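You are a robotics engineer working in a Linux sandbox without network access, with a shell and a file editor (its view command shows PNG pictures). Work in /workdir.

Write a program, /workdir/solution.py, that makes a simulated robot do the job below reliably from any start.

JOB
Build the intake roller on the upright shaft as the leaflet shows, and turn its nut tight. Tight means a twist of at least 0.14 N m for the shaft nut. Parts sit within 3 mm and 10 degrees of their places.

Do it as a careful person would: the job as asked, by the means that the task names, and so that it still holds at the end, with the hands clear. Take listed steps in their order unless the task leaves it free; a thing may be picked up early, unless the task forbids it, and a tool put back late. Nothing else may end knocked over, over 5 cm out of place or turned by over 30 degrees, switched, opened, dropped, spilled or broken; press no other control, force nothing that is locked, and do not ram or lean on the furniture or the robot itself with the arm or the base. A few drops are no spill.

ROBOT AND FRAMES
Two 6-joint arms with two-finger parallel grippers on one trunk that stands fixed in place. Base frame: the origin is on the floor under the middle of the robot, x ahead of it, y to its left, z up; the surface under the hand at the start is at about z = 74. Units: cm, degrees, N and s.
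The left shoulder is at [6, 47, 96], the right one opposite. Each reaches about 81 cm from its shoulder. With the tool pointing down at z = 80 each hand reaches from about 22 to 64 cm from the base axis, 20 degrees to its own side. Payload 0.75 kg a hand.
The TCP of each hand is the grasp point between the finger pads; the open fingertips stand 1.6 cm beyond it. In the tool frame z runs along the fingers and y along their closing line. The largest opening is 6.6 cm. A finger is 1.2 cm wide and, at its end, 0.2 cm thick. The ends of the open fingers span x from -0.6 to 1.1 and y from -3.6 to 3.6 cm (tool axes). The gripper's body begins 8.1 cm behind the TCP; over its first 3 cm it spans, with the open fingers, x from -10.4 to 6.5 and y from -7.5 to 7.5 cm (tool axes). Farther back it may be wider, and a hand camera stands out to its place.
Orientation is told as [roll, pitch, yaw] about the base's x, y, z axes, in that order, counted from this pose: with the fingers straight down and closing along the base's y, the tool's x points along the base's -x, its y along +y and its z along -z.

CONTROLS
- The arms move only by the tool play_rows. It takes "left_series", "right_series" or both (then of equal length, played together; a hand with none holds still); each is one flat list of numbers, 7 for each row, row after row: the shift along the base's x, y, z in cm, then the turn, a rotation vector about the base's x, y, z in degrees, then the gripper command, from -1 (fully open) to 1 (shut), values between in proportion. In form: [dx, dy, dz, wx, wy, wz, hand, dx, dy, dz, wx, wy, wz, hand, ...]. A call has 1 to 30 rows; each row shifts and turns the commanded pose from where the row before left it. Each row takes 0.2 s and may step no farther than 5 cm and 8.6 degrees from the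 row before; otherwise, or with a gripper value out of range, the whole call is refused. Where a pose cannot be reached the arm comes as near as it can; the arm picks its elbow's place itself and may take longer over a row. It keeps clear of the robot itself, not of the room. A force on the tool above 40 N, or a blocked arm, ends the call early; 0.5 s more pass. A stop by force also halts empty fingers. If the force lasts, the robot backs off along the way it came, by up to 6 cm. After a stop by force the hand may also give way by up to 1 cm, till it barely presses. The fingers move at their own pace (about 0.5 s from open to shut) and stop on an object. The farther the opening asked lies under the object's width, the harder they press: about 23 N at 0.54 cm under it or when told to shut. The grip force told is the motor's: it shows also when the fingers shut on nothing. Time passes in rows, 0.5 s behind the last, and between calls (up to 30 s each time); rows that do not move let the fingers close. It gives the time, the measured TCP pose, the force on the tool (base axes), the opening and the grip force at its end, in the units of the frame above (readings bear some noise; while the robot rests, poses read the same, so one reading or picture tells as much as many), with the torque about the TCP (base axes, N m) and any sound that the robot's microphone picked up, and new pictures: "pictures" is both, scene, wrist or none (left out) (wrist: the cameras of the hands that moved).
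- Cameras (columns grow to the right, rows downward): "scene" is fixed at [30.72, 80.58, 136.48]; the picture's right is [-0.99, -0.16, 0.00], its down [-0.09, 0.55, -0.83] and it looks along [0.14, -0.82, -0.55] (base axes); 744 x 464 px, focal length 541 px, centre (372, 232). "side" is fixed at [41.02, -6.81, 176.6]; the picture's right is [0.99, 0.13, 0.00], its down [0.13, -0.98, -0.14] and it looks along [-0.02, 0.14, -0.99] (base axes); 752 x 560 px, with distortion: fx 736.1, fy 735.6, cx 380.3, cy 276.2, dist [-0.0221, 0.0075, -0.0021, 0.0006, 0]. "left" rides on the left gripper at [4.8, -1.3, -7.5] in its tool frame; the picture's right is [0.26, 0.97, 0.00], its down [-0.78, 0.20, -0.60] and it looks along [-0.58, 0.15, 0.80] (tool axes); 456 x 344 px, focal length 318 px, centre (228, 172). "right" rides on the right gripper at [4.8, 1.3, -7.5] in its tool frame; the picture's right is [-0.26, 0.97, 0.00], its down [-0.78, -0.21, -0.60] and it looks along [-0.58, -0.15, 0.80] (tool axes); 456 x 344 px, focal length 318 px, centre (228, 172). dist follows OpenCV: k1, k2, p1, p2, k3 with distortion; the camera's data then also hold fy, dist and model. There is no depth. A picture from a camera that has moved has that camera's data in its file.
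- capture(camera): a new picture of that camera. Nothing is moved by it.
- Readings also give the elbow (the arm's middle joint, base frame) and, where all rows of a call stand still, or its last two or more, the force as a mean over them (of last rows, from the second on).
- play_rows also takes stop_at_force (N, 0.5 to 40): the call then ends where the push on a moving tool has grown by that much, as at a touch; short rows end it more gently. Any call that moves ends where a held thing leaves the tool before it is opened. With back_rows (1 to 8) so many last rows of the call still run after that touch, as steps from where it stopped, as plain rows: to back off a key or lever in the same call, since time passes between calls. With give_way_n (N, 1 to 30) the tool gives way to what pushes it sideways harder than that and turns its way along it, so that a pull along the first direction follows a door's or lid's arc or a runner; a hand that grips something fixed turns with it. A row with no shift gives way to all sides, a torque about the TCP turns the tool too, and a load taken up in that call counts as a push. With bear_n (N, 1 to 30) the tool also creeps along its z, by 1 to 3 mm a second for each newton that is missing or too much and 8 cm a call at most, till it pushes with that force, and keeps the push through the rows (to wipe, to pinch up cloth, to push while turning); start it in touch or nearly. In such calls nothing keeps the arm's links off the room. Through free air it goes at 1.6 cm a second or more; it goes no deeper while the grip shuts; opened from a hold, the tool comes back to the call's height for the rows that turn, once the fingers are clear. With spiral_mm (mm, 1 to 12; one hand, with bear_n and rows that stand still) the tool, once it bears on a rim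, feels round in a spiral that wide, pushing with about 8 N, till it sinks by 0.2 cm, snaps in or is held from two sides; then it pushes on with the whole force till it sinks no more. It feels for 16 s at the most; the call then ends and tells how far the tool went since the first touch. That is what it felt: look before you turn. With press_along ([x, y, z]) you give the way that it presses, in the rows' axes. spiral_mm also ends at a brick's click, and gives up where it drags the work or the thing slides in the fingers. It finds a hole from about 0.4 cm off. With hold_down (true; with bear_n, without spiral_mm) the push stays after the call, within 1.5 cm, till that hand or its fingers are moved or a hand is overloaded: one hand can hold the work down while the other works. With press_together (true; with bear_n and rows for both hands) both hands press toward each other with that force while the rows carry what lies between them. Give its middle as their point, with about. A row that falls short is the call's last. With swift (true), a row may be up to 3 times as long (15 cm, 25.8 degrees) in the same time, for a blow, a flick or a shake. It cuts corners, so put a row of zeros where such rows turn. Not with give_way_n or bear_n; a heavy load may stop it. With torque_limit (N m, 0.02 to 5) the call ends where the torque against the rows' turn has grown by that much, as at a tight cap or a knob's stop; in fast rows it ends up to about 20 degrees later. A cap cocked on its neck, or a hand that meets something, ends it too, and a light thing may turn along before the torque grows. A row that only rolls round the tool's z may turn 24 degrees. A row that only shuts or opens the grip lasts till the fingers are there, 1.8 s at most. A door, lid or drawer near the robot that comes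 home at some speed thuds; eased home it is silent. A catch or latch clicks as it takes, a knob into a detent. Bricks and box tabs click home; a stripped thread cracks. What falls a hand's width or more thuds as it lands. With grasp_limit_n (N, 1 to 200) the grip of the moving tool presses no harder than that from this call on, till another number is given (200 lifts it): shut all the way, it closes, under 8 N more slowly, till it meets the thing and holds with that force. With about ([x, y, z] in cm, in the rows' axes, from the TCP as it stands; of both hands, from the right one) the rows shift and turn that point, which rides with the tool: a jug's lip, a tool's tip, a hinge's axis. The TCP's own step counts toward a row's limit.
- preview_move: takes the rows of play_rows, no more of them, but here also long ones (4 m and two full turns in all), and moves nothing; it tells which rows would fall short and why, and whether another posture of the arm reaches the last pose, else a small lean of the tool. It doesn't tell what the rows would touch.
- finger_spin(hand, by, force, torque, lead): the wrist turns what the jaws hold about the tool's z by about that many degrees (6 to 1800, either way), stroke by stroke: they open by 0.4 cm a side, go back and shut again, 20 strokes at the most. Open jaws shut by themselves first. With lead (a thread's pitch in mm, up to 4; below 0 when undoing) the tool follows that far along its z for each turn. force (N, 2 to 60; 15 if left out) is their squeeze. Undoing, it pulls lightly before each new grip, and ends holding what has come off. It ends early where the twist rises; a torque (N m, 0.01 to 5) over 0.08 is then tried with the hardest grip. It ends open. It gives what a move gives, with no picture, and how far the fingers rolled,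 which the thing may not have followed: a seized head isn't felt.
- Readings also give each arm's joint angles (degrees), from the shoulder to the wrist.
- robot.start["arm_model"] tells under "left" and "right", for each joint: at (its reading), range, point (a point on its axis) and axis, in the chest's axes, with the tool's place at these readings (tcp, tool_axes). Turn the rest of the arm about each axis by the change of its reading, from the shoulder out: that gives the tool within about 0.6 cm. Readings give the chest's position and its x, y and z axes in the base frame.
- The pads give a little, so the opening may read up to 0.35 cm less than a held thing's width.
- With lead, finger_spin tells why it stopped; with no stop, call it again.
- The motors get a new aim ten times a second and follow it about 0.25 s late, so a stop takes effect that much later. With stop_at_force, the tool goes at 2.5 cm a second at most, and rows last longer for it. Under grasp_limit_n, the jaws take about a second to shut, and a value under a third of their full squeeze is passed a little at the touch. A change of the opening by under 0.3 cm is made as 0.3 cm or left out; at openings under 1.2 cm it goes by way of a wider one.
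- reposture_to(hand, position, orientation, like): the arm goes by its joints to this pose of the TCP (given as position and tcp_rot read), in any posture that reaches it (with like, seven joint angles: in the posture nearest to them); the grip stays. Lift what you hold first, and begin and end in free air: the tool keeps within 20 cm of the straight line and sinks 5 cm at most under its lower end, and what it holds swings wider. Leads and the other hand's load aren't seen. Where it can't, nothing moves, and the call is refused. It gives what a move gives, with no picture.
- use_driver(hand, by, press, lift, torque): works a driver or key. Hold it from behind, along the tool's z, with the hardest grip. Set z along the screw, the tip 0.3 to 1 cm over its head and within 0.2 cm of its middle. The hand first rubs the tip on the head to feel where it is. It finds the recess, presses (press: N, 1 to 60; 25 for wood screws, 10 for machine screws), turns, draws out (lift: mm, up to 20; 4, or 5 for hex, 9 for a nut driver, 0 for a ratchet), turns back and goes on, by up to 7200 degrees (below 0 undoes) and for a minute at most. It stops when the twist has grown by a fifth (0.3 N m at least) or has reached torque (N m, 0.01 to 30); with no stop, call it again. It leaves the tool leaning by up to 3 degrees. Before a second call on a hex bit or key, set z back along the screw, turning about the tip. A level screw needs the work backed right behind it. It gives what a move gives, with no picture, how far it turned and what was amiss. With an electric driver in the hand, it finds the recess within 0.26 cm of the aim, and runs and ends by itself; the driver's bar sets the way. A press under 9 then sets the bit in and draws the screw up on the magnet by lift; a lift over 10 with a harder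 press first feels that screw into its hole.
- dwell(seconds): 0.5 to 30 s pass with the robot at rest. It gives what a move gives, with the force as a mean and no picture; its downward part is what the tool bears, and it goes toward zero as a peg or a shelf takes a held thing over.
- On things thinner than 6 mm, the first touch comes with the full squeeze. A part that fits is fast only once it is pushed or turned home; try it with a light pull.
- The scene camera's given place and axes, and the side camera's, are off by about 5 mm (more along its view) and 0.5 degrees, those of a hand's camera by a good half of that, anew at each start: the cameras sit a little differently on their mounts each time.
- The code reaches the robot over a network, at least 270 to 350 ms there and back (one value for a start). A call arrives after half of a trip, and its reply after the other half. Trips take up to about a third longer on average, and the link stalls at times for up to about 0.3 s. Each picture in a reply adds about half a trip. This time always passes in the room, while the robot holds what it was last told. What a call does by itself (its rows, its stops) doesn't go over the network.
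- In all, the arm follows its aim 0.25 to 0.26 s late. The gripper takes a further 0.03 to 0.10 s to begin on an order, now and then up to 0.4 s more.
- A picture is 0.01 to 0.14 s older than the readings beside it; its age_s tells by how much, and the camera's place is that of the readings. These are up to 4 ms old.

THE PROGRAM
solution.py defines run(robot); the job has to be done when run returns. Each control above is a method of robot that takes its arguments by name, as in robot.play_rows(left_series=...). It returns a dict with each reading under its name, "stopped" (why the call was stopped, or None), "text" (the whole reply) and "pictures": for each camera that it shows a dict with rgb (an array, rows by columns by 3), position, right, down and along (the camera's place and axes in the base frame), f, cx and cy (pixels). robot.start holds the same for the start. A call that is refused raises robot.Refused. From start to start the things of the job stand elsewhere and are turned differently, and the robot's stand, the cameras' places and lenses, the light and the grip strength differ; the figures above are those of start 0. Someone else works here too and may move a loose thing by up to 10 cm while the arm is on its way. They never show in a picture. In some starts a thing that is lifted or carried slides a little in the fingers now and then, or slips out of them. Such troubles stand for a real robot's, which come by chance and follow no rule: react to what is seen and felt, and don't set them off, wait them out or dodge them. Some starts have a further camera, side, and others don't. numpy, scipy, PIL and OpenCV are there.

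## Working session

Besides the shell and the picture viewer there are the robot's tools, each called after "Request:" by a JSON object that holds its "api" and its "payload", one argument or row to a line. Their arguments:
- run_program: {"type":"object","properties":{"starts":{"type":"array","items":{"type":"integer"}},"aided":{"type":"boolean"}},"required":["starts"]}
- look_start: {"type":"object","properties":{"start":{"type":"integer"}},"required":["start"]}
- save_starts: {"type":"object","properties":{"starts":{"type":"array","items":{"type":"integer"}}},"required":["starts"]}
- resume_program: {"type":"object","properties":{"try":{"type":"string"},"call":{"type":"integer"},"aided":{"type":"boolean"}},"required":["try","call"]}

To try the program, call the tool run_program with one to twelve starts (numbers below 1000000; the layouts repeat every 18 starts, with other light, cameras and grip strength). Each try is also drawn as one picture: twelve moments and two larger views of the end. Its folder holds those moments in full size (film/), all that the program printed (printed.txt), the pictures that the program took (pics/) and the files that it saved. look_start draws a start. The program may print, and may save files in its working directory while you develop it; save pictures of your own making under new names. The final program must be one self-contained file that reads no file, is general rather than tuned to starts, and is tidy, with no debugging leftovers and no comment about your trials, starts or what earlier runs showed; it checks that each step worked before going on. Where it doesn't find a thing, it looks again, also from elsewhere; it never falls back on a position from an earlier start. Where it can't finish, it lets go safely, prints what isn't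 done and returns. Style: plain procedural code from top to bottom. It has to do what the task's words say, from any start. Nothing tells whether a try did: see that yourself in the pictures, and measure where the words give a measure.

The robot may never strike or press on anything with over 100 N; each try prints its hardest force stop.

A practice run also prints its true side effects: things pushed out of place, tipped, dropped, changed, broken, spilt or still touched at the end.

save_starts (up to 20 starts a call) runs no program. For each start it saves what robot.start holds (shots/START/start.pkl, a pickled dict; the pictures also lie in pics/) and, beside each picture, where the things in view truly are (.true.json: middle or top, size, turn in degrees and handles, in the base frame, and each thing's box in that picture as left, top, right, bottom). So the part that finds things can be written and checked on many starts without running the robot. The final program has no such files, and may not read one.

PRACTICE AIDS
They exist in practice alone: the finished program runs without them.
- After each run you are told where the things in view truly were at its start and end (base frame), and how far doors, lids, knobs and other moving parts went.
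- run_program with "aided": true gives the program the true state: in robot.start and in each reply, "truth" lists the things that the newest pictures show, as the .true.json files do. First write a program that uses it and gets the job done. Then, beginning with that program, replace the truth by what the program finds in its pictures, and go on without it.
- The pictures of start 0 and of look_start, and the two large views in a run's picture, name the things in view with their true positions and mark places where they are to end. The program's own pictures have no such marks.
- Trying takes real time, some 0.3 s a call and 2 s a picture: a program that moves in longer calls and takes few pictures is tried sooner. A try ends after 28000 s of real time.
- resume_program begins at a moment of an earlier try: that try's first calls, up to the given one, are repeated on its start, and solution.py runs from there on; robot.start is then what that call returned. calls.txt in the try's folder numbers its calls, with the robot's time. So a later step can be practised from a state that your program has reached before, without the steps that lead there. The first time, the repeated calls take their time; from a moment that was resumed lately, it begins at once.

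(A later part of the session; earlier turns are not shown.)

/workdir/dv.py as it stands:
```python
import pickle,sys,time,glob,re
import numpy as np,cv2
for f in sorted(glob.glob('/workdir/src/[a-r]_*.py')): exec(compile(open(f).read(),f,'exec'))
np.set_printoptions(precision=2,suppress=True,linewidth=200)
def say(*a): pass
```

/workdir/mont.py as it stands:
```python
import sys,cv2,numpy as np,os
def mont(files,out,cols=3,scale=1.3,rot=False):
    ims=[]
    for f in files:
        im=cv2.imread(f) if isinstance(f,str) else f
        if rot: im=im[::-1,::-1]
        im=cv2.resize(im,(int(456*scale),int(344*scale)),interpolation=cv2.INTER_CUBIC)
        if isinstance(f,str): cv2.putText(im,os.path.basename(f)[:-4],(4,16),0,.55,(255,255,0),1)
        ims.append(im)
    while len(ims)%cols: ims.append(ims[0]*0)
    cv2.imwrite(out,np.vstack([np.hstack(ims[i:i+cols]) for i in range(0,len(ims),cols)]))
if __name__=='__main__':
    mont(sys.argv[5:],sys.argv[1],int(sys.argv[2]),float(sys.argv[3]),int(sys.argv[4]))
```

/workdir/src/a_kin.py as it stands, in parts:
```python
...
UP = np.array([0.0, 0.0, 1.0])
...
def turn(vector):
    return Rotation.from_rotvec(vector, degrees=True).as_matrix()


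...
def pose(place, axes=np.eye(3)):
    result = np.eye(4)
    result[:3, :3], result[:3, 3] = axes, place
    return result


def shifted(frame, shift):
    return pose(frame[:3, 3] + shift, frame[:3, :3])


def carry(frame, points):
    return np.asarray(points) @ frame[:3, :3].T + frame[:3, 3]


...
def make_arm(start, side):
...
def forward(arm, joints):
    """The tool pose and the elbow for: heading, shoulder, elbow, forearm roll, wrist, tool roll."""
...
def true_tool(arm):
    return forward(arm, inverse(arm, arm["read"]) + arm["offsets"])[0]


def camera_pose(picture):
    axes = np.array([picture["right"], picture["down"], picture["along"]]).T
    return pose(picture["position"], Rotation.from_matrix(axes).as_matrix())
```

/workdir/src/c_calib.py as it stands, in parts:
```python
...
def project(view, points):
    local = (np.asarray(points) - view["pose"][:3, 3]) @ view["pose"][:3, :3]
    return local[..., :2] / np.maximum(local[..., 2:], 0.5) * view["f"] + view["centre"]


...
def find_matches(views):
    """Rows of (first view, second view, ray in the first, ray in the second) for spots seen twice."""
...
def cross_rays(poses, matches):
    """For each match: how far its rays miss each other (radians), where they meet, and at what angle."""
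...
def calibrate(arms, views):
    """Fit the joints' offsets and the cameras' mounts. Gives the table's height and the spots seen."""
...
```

View /workdir/v/a.jpg

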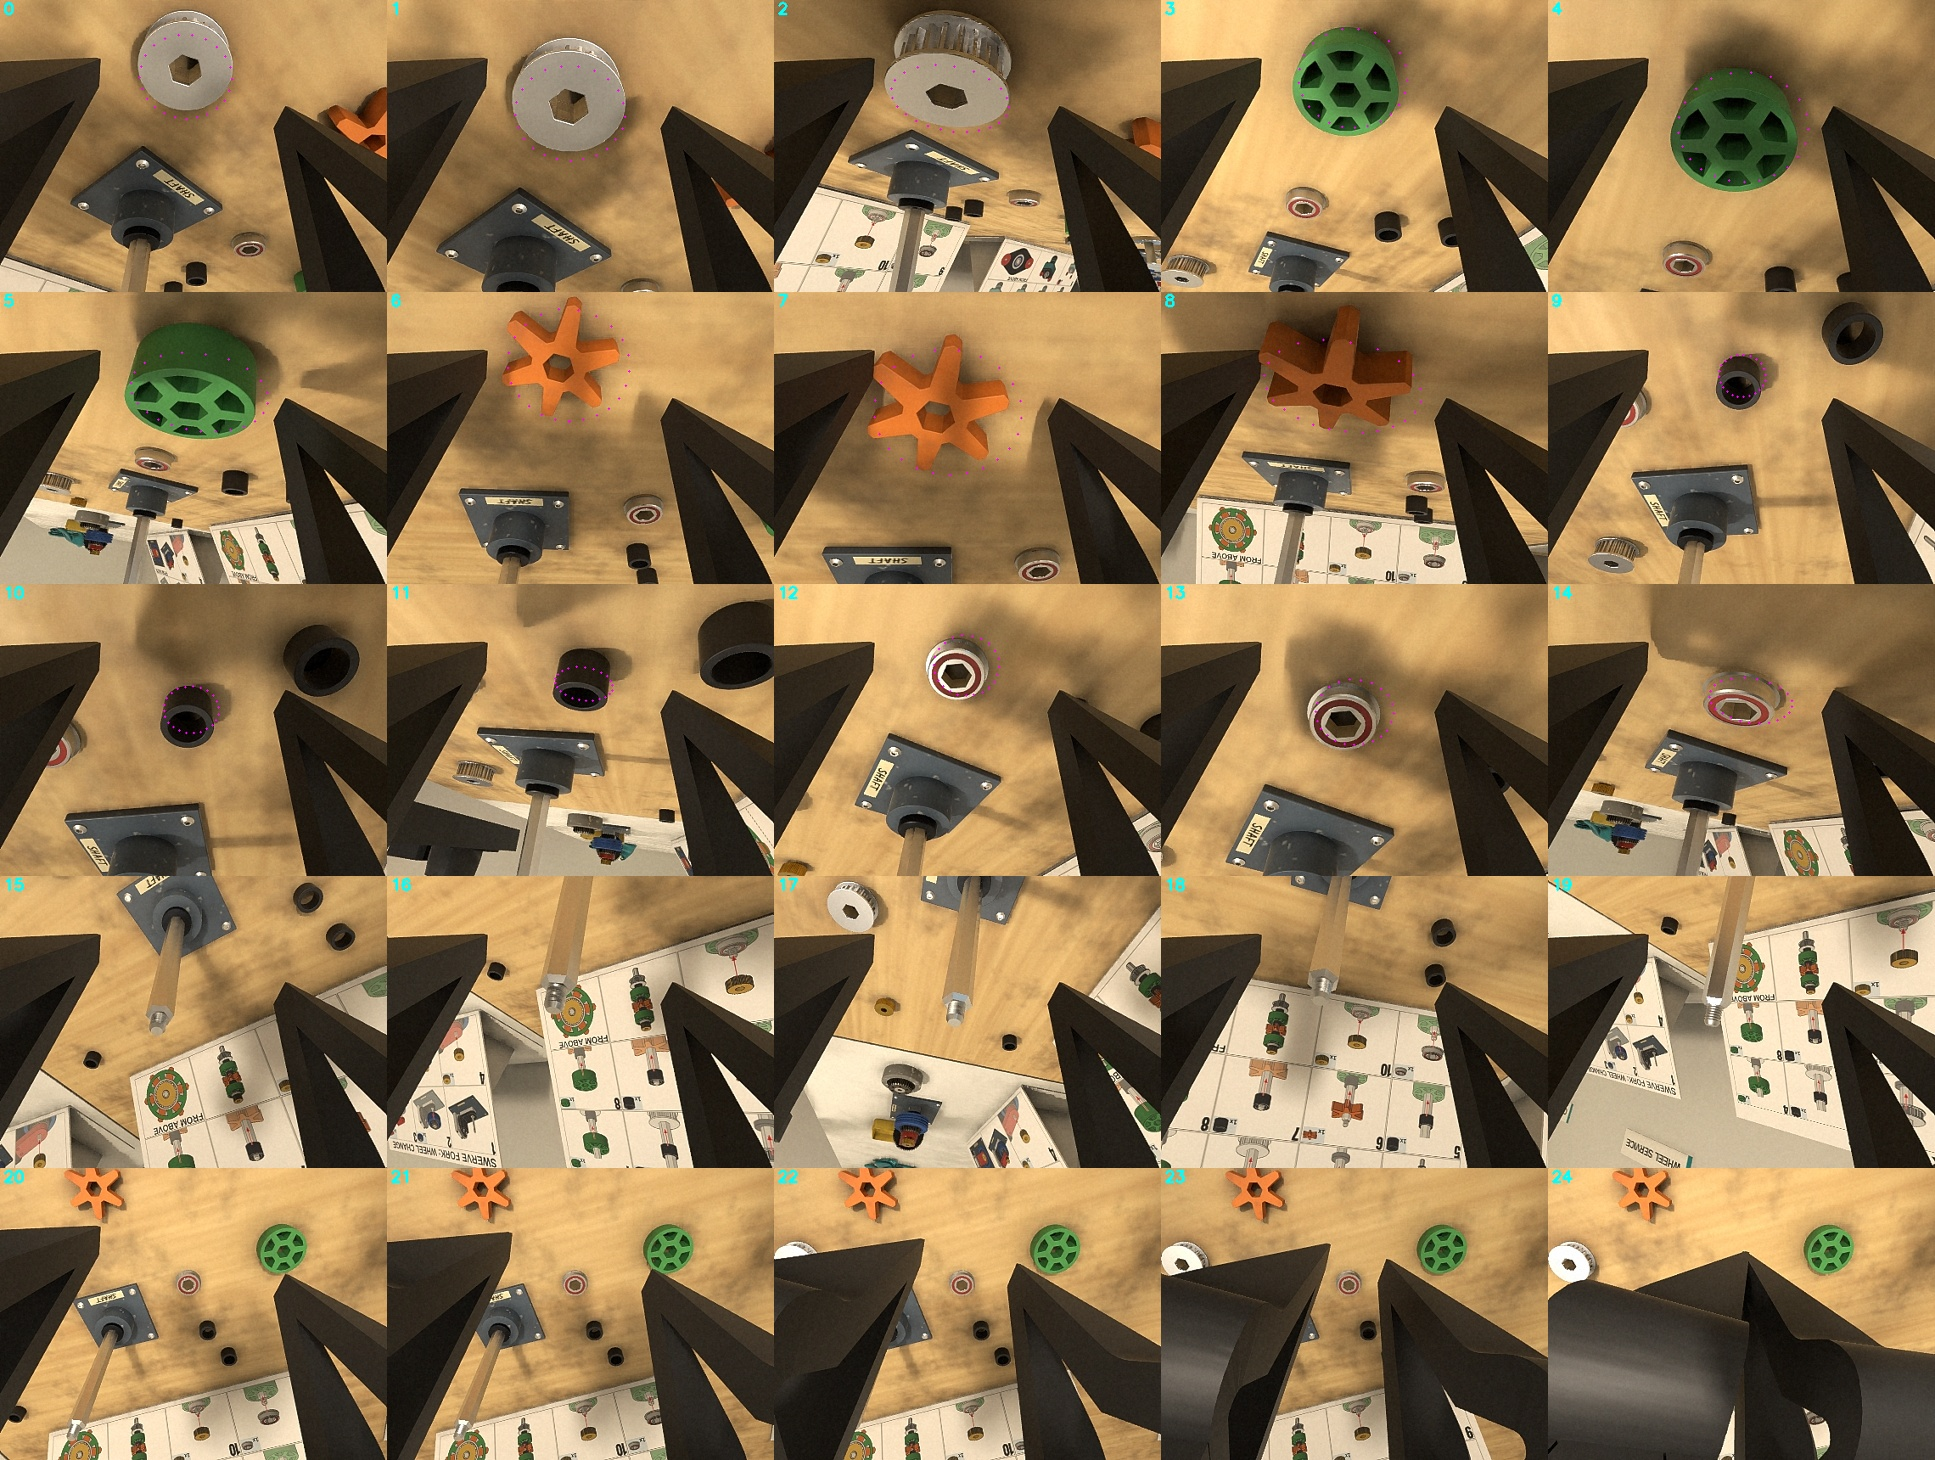

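```bash
cd /workdir; cat > t4.py <<'E'
exec(open('dv.py').read())
for run in sys.argv[1:]:
    arms,views=pickle.load(open(f'runs/{run}/survey.pkl','rb'))
    spots,m,miss,g0=calibrate(arms,views)
    allm=find_matches(views); ms,sp,si=cross_rays(np.array([v['pose'] for v in views]),allm); m=allm[(abs(ms)*318<2.5)&(si>.15)&(sp[:,2]>70)&(sp[:,2]<105)]
    spread = np.tile([2, 2, 2, 3, 3, 2, .25,.25,.25, 0.25, 0.25, 0.25], 2)
    for nb in (0,1,2):
        def P(x):
            poses=[]
            for v in views:
                k=int(v['side']=='right'); arm=arms[k]; o=x[12*k:12*k+12]
                T=forward(arm,v['joints']+o[:6])[0]@pose(o[9:12],turn(o[6:9]))@arm['camera']
                if nb>=2: T=pose(arm['shoulder'])@pose([0,0,0],turn(np.r_[x[27+2*k:29+2*k],0]))@pose(-arm['shoulder'])@T
                if nb>=1: T=shifted(T,x[24:27]*(k-.5))
                poses.append(T)
            return np.array(poses)
        def res(x): return np.r_[cross_rays(P(x),m)[0]*318,x[:24]/spread*.3,x[24:]*.3]
        s=least_squares(res,np.r_[g0,np.zeros([0,3,7][nb])],loss='cauchy',f_scale=.4,max_nfev=25)
        sd=np.sqrt(np.diag(np.linalg.inv(s.jac.T@s.jac)))*.4
        print(run,nb,round(s.cost,1),s.x[:12],s.x[12:24],s.x[24:]); 
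        if nb<2: print('     sd',sd)
E
python3 t4.py 006_start0 007_start12
cat > t5.py <<'E'
exec(open('dv.py').read())
arms,close=pickle.load(open('runs/007_start12/close.pkl','rb'))
def rect(v,c,half,n=480,ex=(1,0,0),ey=(0,1,0)):
    g=(np.arange(n)-(n-1)/2)*2*half/n
    P=np.array(c)+g[None,:,None]*np.array(ex)-g[:,None,None]*np.array(ey)
    u=project(v,P).astype(np.float32)
    return cv2.remap(v['rgb'][:,:,::-1].copy(),u[...,0],u[...,1],cv2.INTER_CUBIC)
ims=[]
for k,half in((1,3),(4,3),(7,3),(10,1.5),(13,2)):
    t,v=close[k]; c=np.array([*t['centre'][:2],t['foot_top_z'][1]])+[-.25,-.4,.17]
    ims.append(rect(v,c,half))
v=close[12][1]; ims.append(rect(close[20][1],[45.75,7.6,74.77],6))
for k in (19,16):
    v=close[k][1]; d=np.array([45.75,7.6,0])-v['pose'][:3,3]; d[2]=0; d/=np.linalg.norm(d)
    ims.append(rect(v,[45.75,7.6,90.5],2,ex=np.cross(d,UP),ey=UP))
for im in ims:
    for k in range(0,480,80): im[k,::4]=(255,255,0); im[::4,k]=(255,255,0)
cv2.imwrite('v/a.jpg',np.vstack([np.hstack(ims[:4]),np.hstack(ims[4:])]))
E
python3 t5.py
```

```text
006_start0 0 119.4 [ 0.34 -0.06 -0.42 -2.72  1.54 -0.33  0.16 -0.02 -0.01 -0.08  0.06  0.32] [ 0.3   0.31 -0.53 -2.56  4.64  2.11 -0.06  0.11  0.02 -0.09 -0.32  0.57] []
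     sd [0.02 0.05 0.05 0.02 0.05 0.33 0.03 0.03 0.33 0.01 0.02 0.02 0.03 0.05 0.06 0.02 0.06 0.34 0.03 0.03 0.33 0.02 0.02 0.02]
006_start0 1 114.3 [ 0.21  0.12 -0.35 -2.71  1.32 -0.36  0.07 -0.03 -0.01 -0.05  0.01  0.36] [ 0.3   0.1  -0.48 -2.56  4.64  2.12 -0.05  0.05  0.02 -0.05 -0.31  0.61] [-0.08 -0.22 -0.43]
     sd [0.75 0.07 0.05 0.02 0.06 0.33 0.03 0.03 0.33 0.01 0.02 0.02 0.75 0.08 0.06 0.02 0.07 0.34 0.03 0.03 0.33 0.02 0.02 0.02 1.23 0.03 0.12]
006_start0 2 113.4 [ 0.24  0.09 -0.35 -2.7   1.32 -0.36  0.07 -0.03 -0.01 -0.05  0.01  0.36] [ 0.32  0.51 -0.6  -2.54  4.63  2.12 -0.04  0.14  0.02 -0.09 -0.3   0.53] [-0.08 -0.28 -0.14 -0.24  0.16 -0.   -0.16]
007_start12 0 118.2 [ 0.22 -0.16  0.02 -2.47 -0.13  2.5  -0.02 -0.18  0.02 -0.34  0.14  0.27] [-0.36 -0.12  0.41 -1.21  2.42  0.2  -0.    0.15  0.   -0.1  -0.13 -0.06] []
     sd [0.03 0.06 0.08 0.02 0.08 0.34 0.03 0.03 0.34 0.02 0.02 0.02 0.03 0.06 0.08 0.02 0.08 0.33 0.02 0.03 0.33 0.01 0.01 0.02]
007_start12 1 113.5 [ 0.14 -0.17  0.13 -2.47 -0.29  2.47 -0.09 -0.21  0.02 -0.32  0.1   0.32] [-0.24 -0.19  0.46 -1.22  2.34  0.23  0.04  0.1   0.   -0.06 -0.1  -0.02] [ 0.01 -0.3  -0.11]
     sd [0.75 0.07 0.08 0.02 0.09 0.34 0.03 0.03 0.34 0.02 0.02 0.02 0.75 0.07 0.08 0.02 0.09 0.33 0.03 0.03 0.33 0.02 0.02 0.02 1.23 0.04 0.13]
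007_start12 2 112.7 [ 0.18 -0.66  0.25 -2.46 -0.27  2.47 -0.07 -0.3   0.02 -0.28  0.11  0.39] [-0.2  -0.16  0.48 -1.21  2.31  0.23  0.05  0.1   0.   -0.06 -0.09 -0.02] [ 0.   -0.25 -0.    0.14  0.2  -0.14 -0.2 ]
```

View /workdir/v/a.jpg

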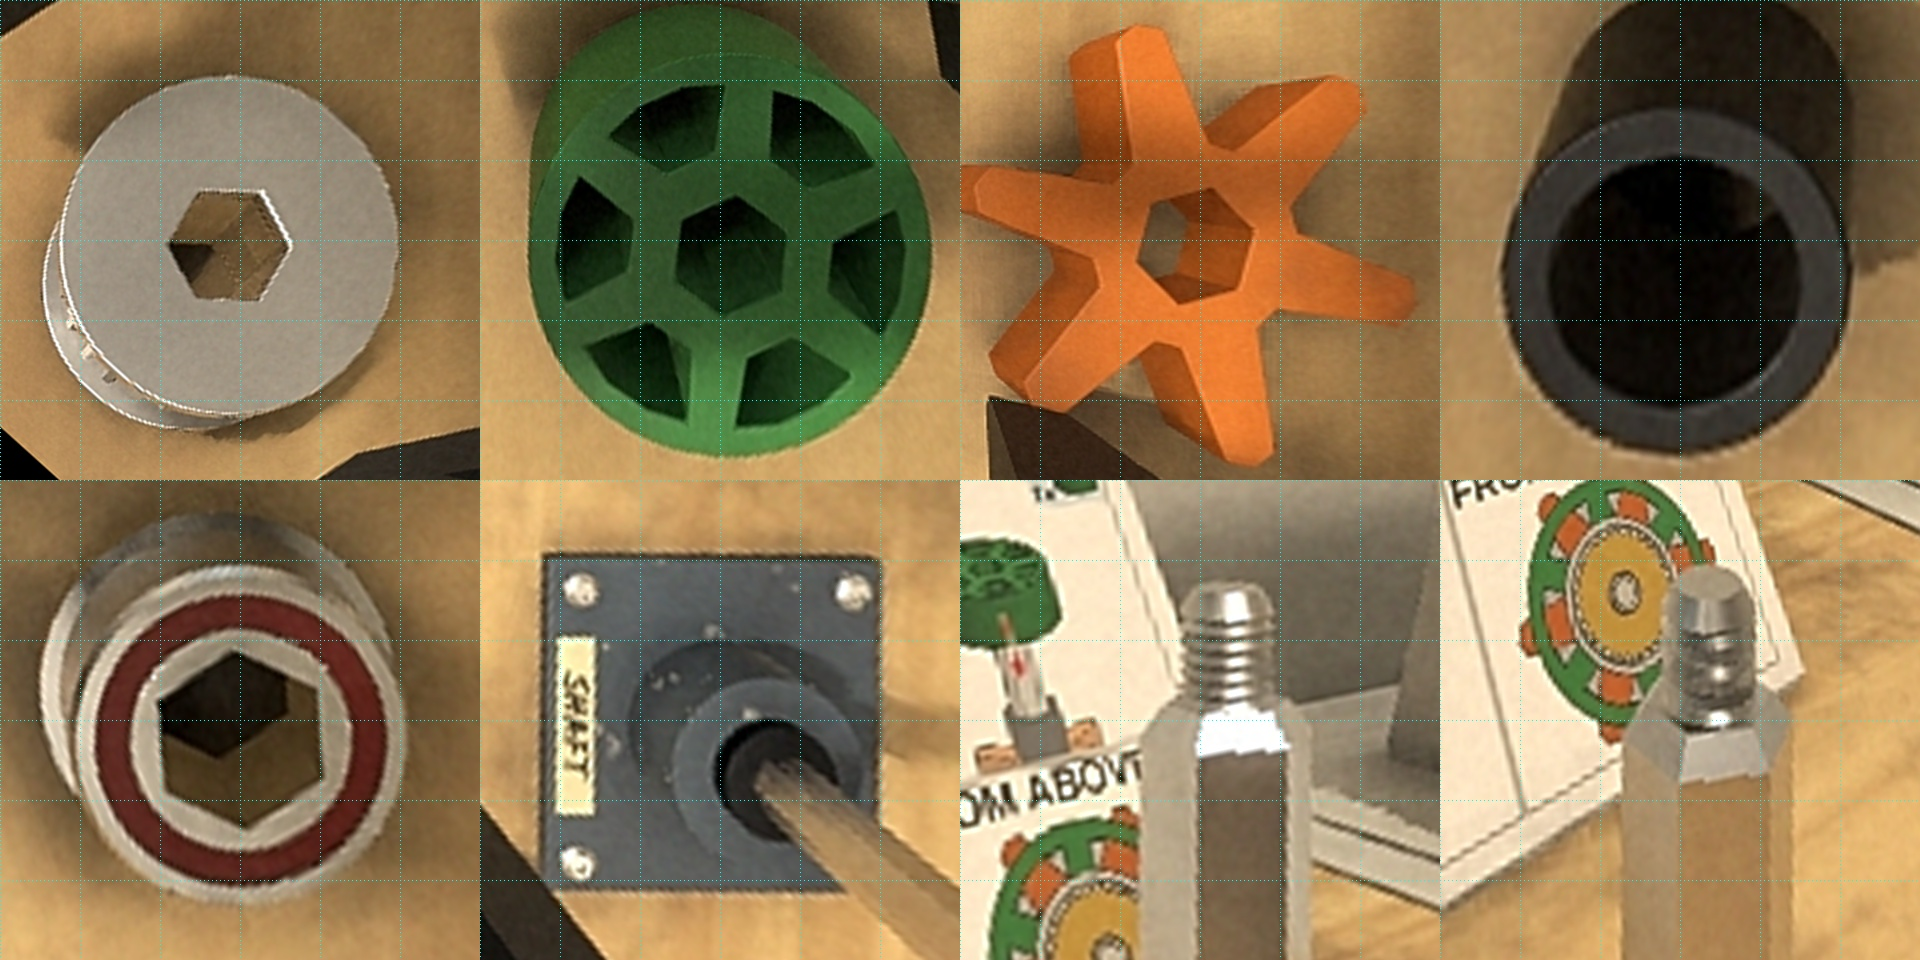

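Request:
{"api": "save_starts", "payload": {
  "starts": [20,21,22,23,24,25,26,27,28,29,30,31,32,33,34,35,36,37,38,39]
}}

```text
shots/20: start.pkl, pics/000_scene.true.json, pics/000_right.true.json, pics/000_left.true.json, pics/000_side.true.json
shots/21: start.pkl, pics/000_scene.true.json, pics/000_right.true.json, pics/000_left.true.json, pics/000_side.true.json
shots/22: start.pkl, pics/000_scene.true.json, pics/000_right.true.json, pics/000_left.true.json, pics/000_side.true.json
shots/23: start.pkl, pics/000_scene.true.json, pics/000_right.true.json, pics/000_left.true.json, pics/000_side.true.json
shots/24: start.pkl, pics/000_scene.true.json, pics/000_right.true.json, pics/000_left.true.json, pics/000_side.true.json
shots/25: start.pkl, pics/000_scene.true.json, pics/000_right.true.json, pics/000_left.true.json, pics/000_side.true.json
shots/26: start.pkl, pics/000_scene.true.json, pics/000_right.true.json, pics/000_left.true.json, pics/000_side.true.json
shots/27: start.pkl, pics/000_scene.true.json, pics/000_right.true.json, pics/000_left.true.json, pics/000_side.true.json
shots/28: start.pkl, pics/000_scene.true.json, pics/000_right.true.json, pics/000_left.true.json, pics/000_side.true.json
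shots/29: start.pkl, pics/000_scene.true.json, pics/000_right.true.json, pics/000_left.true.json, pics/000_side.true.json
shots/30: start.pkl, pics/000_scene.true.json, pics/000_right.true.json, pics/000_left.true.json, pics/000_side.true.json
shots/31: start.pkl, pics/000_scene.true.json, pics/000_right.true.json, pics/000_left.true.json, pics/000_side.true.json
shots/32: start.pkl, pics/000_scene.true.json, pics/000_right.true.json, pics/000_left.true.json, pics/000_side.true.json
shots/33: start.pkl, pics/000_scene.true.json, pics/000_right.true.json, pics/000_left.true.json, pics/000_side.true.json
shots/34: start.pkl, pics/000_scene.true.json, pics/000_right.true.json, pics/000_left.true.json, pics/000_side.true.json
shots/35: start.pkl, pics/000_scene.true.json, pics/000_right.true.json, pics/000_left.true.json, pics/000_side.true.json
shots/36: start.pkl, pics/000_scene.true.json, pics/000_right.true.json, pics/000_left.true.json, pics/000_side.true.json
shots/37: start.pkl, pics/000_scene.true.json, pics/000_right.true.json, pics/000_left.true.json, pics/000_side.true.json
shots/38: start.pkl, pics/000_scene.true.json, pics/000_right.true.json, pics/000_left.true.json, pics/000_side.true.json
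shots/39: start.pkl, pics/000_scene.true.json, pics/000_right.true.json, pics/000_left.true.json, pics/000_side.true.json
```

```bash
cd /workdir
cat > t6.py <<'E'
exec(open('dv.py').read())
import json,os
import PIL.Image
rows={}
crops={}
for s in sorted(map(int,os.listdir('shots'))):
    d=pickle.load(open(f'shots/{s}/start.pkl','rb'))
    for c in('left','right'):
        rgb=d['pictures'][c]['rgb']
        for t in json.load(open(f'shots/{s}/pics/000_{c}.true.json'))['things']:
            if 'box' not in t: continue
            l,tp,r,b=t['box']; cx,cy=(l+r)//2,(tp+b)//2; h=int(max(r-l,b-tp)*.8)+3
            if min(l,tp)<3 or r>452 or b>340 or not .75<(r-l)/max(1,b-tp)<1.33: continue
            cr=cv2.getRectSubPix(rgb,(2*h,2*h),(cx,cy))
            crops.setdefault(t['name'],[]).append(cv2.resize(cr[:,:,::-1],(80,80),interpolation=cv2.INTER_CUBIC))
out=[]
for k in ['belt pulley','roller bearing','shaft nut','black spacer','orange star wheel','green intake wheel','output carrier','output bearing','cover nut','planet gear']:
    c=crops.get(k,[]); print(k,len(c)); n=48 if k in('belt pulley','roller bearing','shaft nut') else 24
    c=(c+[np.zeros((80,80,3),np.uint8)]*n)[:n]
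    for i in range(0,n,24):
        if c[i].any(): out.append(np.hstack(c[i:i+24]))
cv2.imwrite('v/a.jpg',np.vstack(out))
E
```

```text
(no output)
```

```bash
cd /workdir; python3 t6.py; python3 - <<'E'
import pickle,json
for s in range(20,40):
    d=pickle.load(open(f'/workdir/shots/{s}/start.pkl','rb'))
    print(s,list(d['pictures']),d['pictures']['left']['f'],d['pictures']['left']['rgb'].shape[:2],end=' | ')
E
```

```text
belt pulley 23
roller bearing 24
shaft nut 28
black spacer 83
orange star wheel 29
green intake wheel 61
output carrier 22
output bearing 9
cover nut 15
planet gear 0
20 ['scene', 'right', 'left', 'side'] 317.7 (344, 456) | 21 ['scene', 'right', 'left', 'side'] 317.7 (344, 456) | 22 ['scene', 'right', 'left', 'side'] 317.7 (344, 456) | 23 ['scene', 'right', 'left', 'side'] 317.7 (344, 456) | 24 ['scene', 'right', 'left', 'side'] 317.7 (344, 456) | 25 ['scene', 'right', 'left', 'side'] 317.7 (344, 456) | 26 ['scene', 'right', 'left', 'side'] 317.7 (344, 456) | 27 ['scene', 'right', 'left', 'side'] 317.7 (344, 456) | 28 ['scene', 'right', 'left', 'side'] 317.7 (344, 456) | 29 ['scene', 'right', 'left', 'side'] 317.7 (344, 456) | 30 ['scene', 'right', 'left', 'side'] 317.7 (344, 456) | 31 ['scene', 'right', 'left', 'side'] 317.7 (344, 456) | 32 ['scene', 'right', 'left', 'side'] 317.7 (344, 456) | 33 ['scene', 'right', 'left', 'side'] 317.7 (344, 456) | 34 ['scene', 'right', 'left', 'side'] 317.7 (344, 456) | 35 ['scene', 'right', 'left', 'side'] 317.7 (344, 456) | 36 ['scene', 'right', 'left', 'side'] 317.7 (344, 456) | 37 ['scene', 'right', 'left', 'side'] 317.7 (344, 456) | 38 ['scene', 'right', 'left', 'side'] 317.7 (344, 456) | 39 ['scene', 'right', 'left', 'side'] 317.7 (344, 456) | 
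```

View /workdir/v/a.jpg

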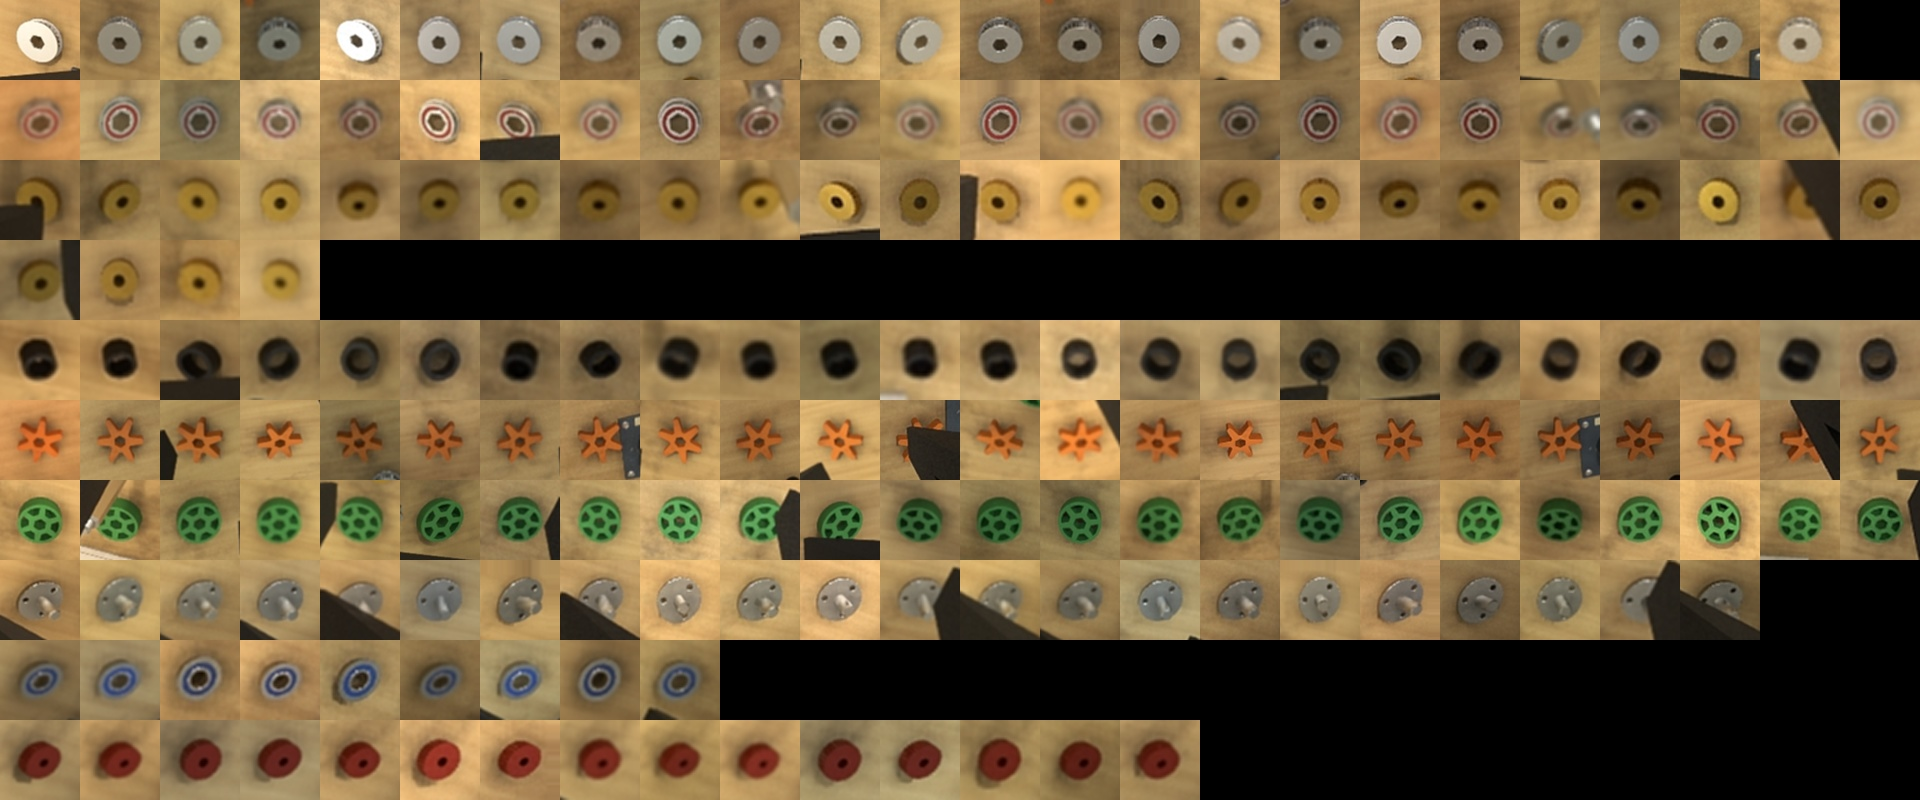

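```bash
cd /workdir; cat > t7.py <<'E'
exec(open('dv.py').read())
import itertools
def boxes(side,w=6.6):
    s=1 if side=='left' else -1
    B=[(-2.6,2.6,-7.5,7.5,-12,-8.1),(-3,3,-3,3,-22,-12),(-10.6,-5.5,-2.3,2.3,-13,-8),(-6,-2,-2,2,-13.5,-10),(3.7,6.6,-1.3*s-1.3,-1.3*s+1.3,-10,-6.8)]
    for g in(1,-1):
        B+=[(-.6,1.1,g*w/2,g*(w/2+.4),.6,1.6),(-1.2,1.7,g*w/2,g*(w/2+1.2),-2,.6),(-2.3,2.6,g*w/2,g*(w/2+2.5),-5.5,-2),(-2.5,2.6,g*w/2,g*(w/2+4),-8.1,-5.5)]
    return B
ims=[]
for s,cam,side,off in((0,'scene','left',[.9,.12,-.35,-2.7,1.32,-.3]),(0,'side','right',[0.3,.1,-.48,-2.56,4.64,2.1]),(12,'scene','right',[-.24,-.19,.46,-1.22,2.34,.23]),(30,'scene','right',[-.24,-.19,.46,-1.22,2.34,.23])):
    st=pickle.load(open(f'shots/{s}/start.pkl','rb')); arm=make_arm(st,side); arm['offsets']=np.array(off); T=true_tool(arm)
    p=st['pictures'][cam]; v=dict(pose=camera_pose(p),f=p['f'],centre=np.array([p['cx'],p['cy']])-.5)
    c=project(v,carry(T,[0,0,-9])); h=int(15*p['f']/np.linalg.norm(p['position']-T[:3,3])); k=450/h
    im=cv2.resize(cv2.getRectSubPix(p['rgb'][:,:,::-1].copy(),(2*h,2*h),tuple(c)),(900,900),interpolation=cv2.INTER_CUBIC)
    im=(255*(im/255.)**.55).astype(np.uint8)
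    for b in boxes(side):
        C=np.array(list(itertools.product(b[:2],b[2:4],b[4:]))); u=((project(v,carry(T,C))-c)*k+450).astype(int)
        for i,j in itertools.combinations(range(8),2):
            if bin(i^j).count('1')==1: cv2.line(im,tuple(u[i]),tuple(u[j]),(0,255,255),1)
    ims.append(im)
cv2.imwrite('v/a.jpg',cv2.resize(np.hstack(ims[:3]),None,fx=.72,fy=.72,interpolation=cv2.INTER_AREA))
E
python3 t7.py
```

```text
(no output)
```

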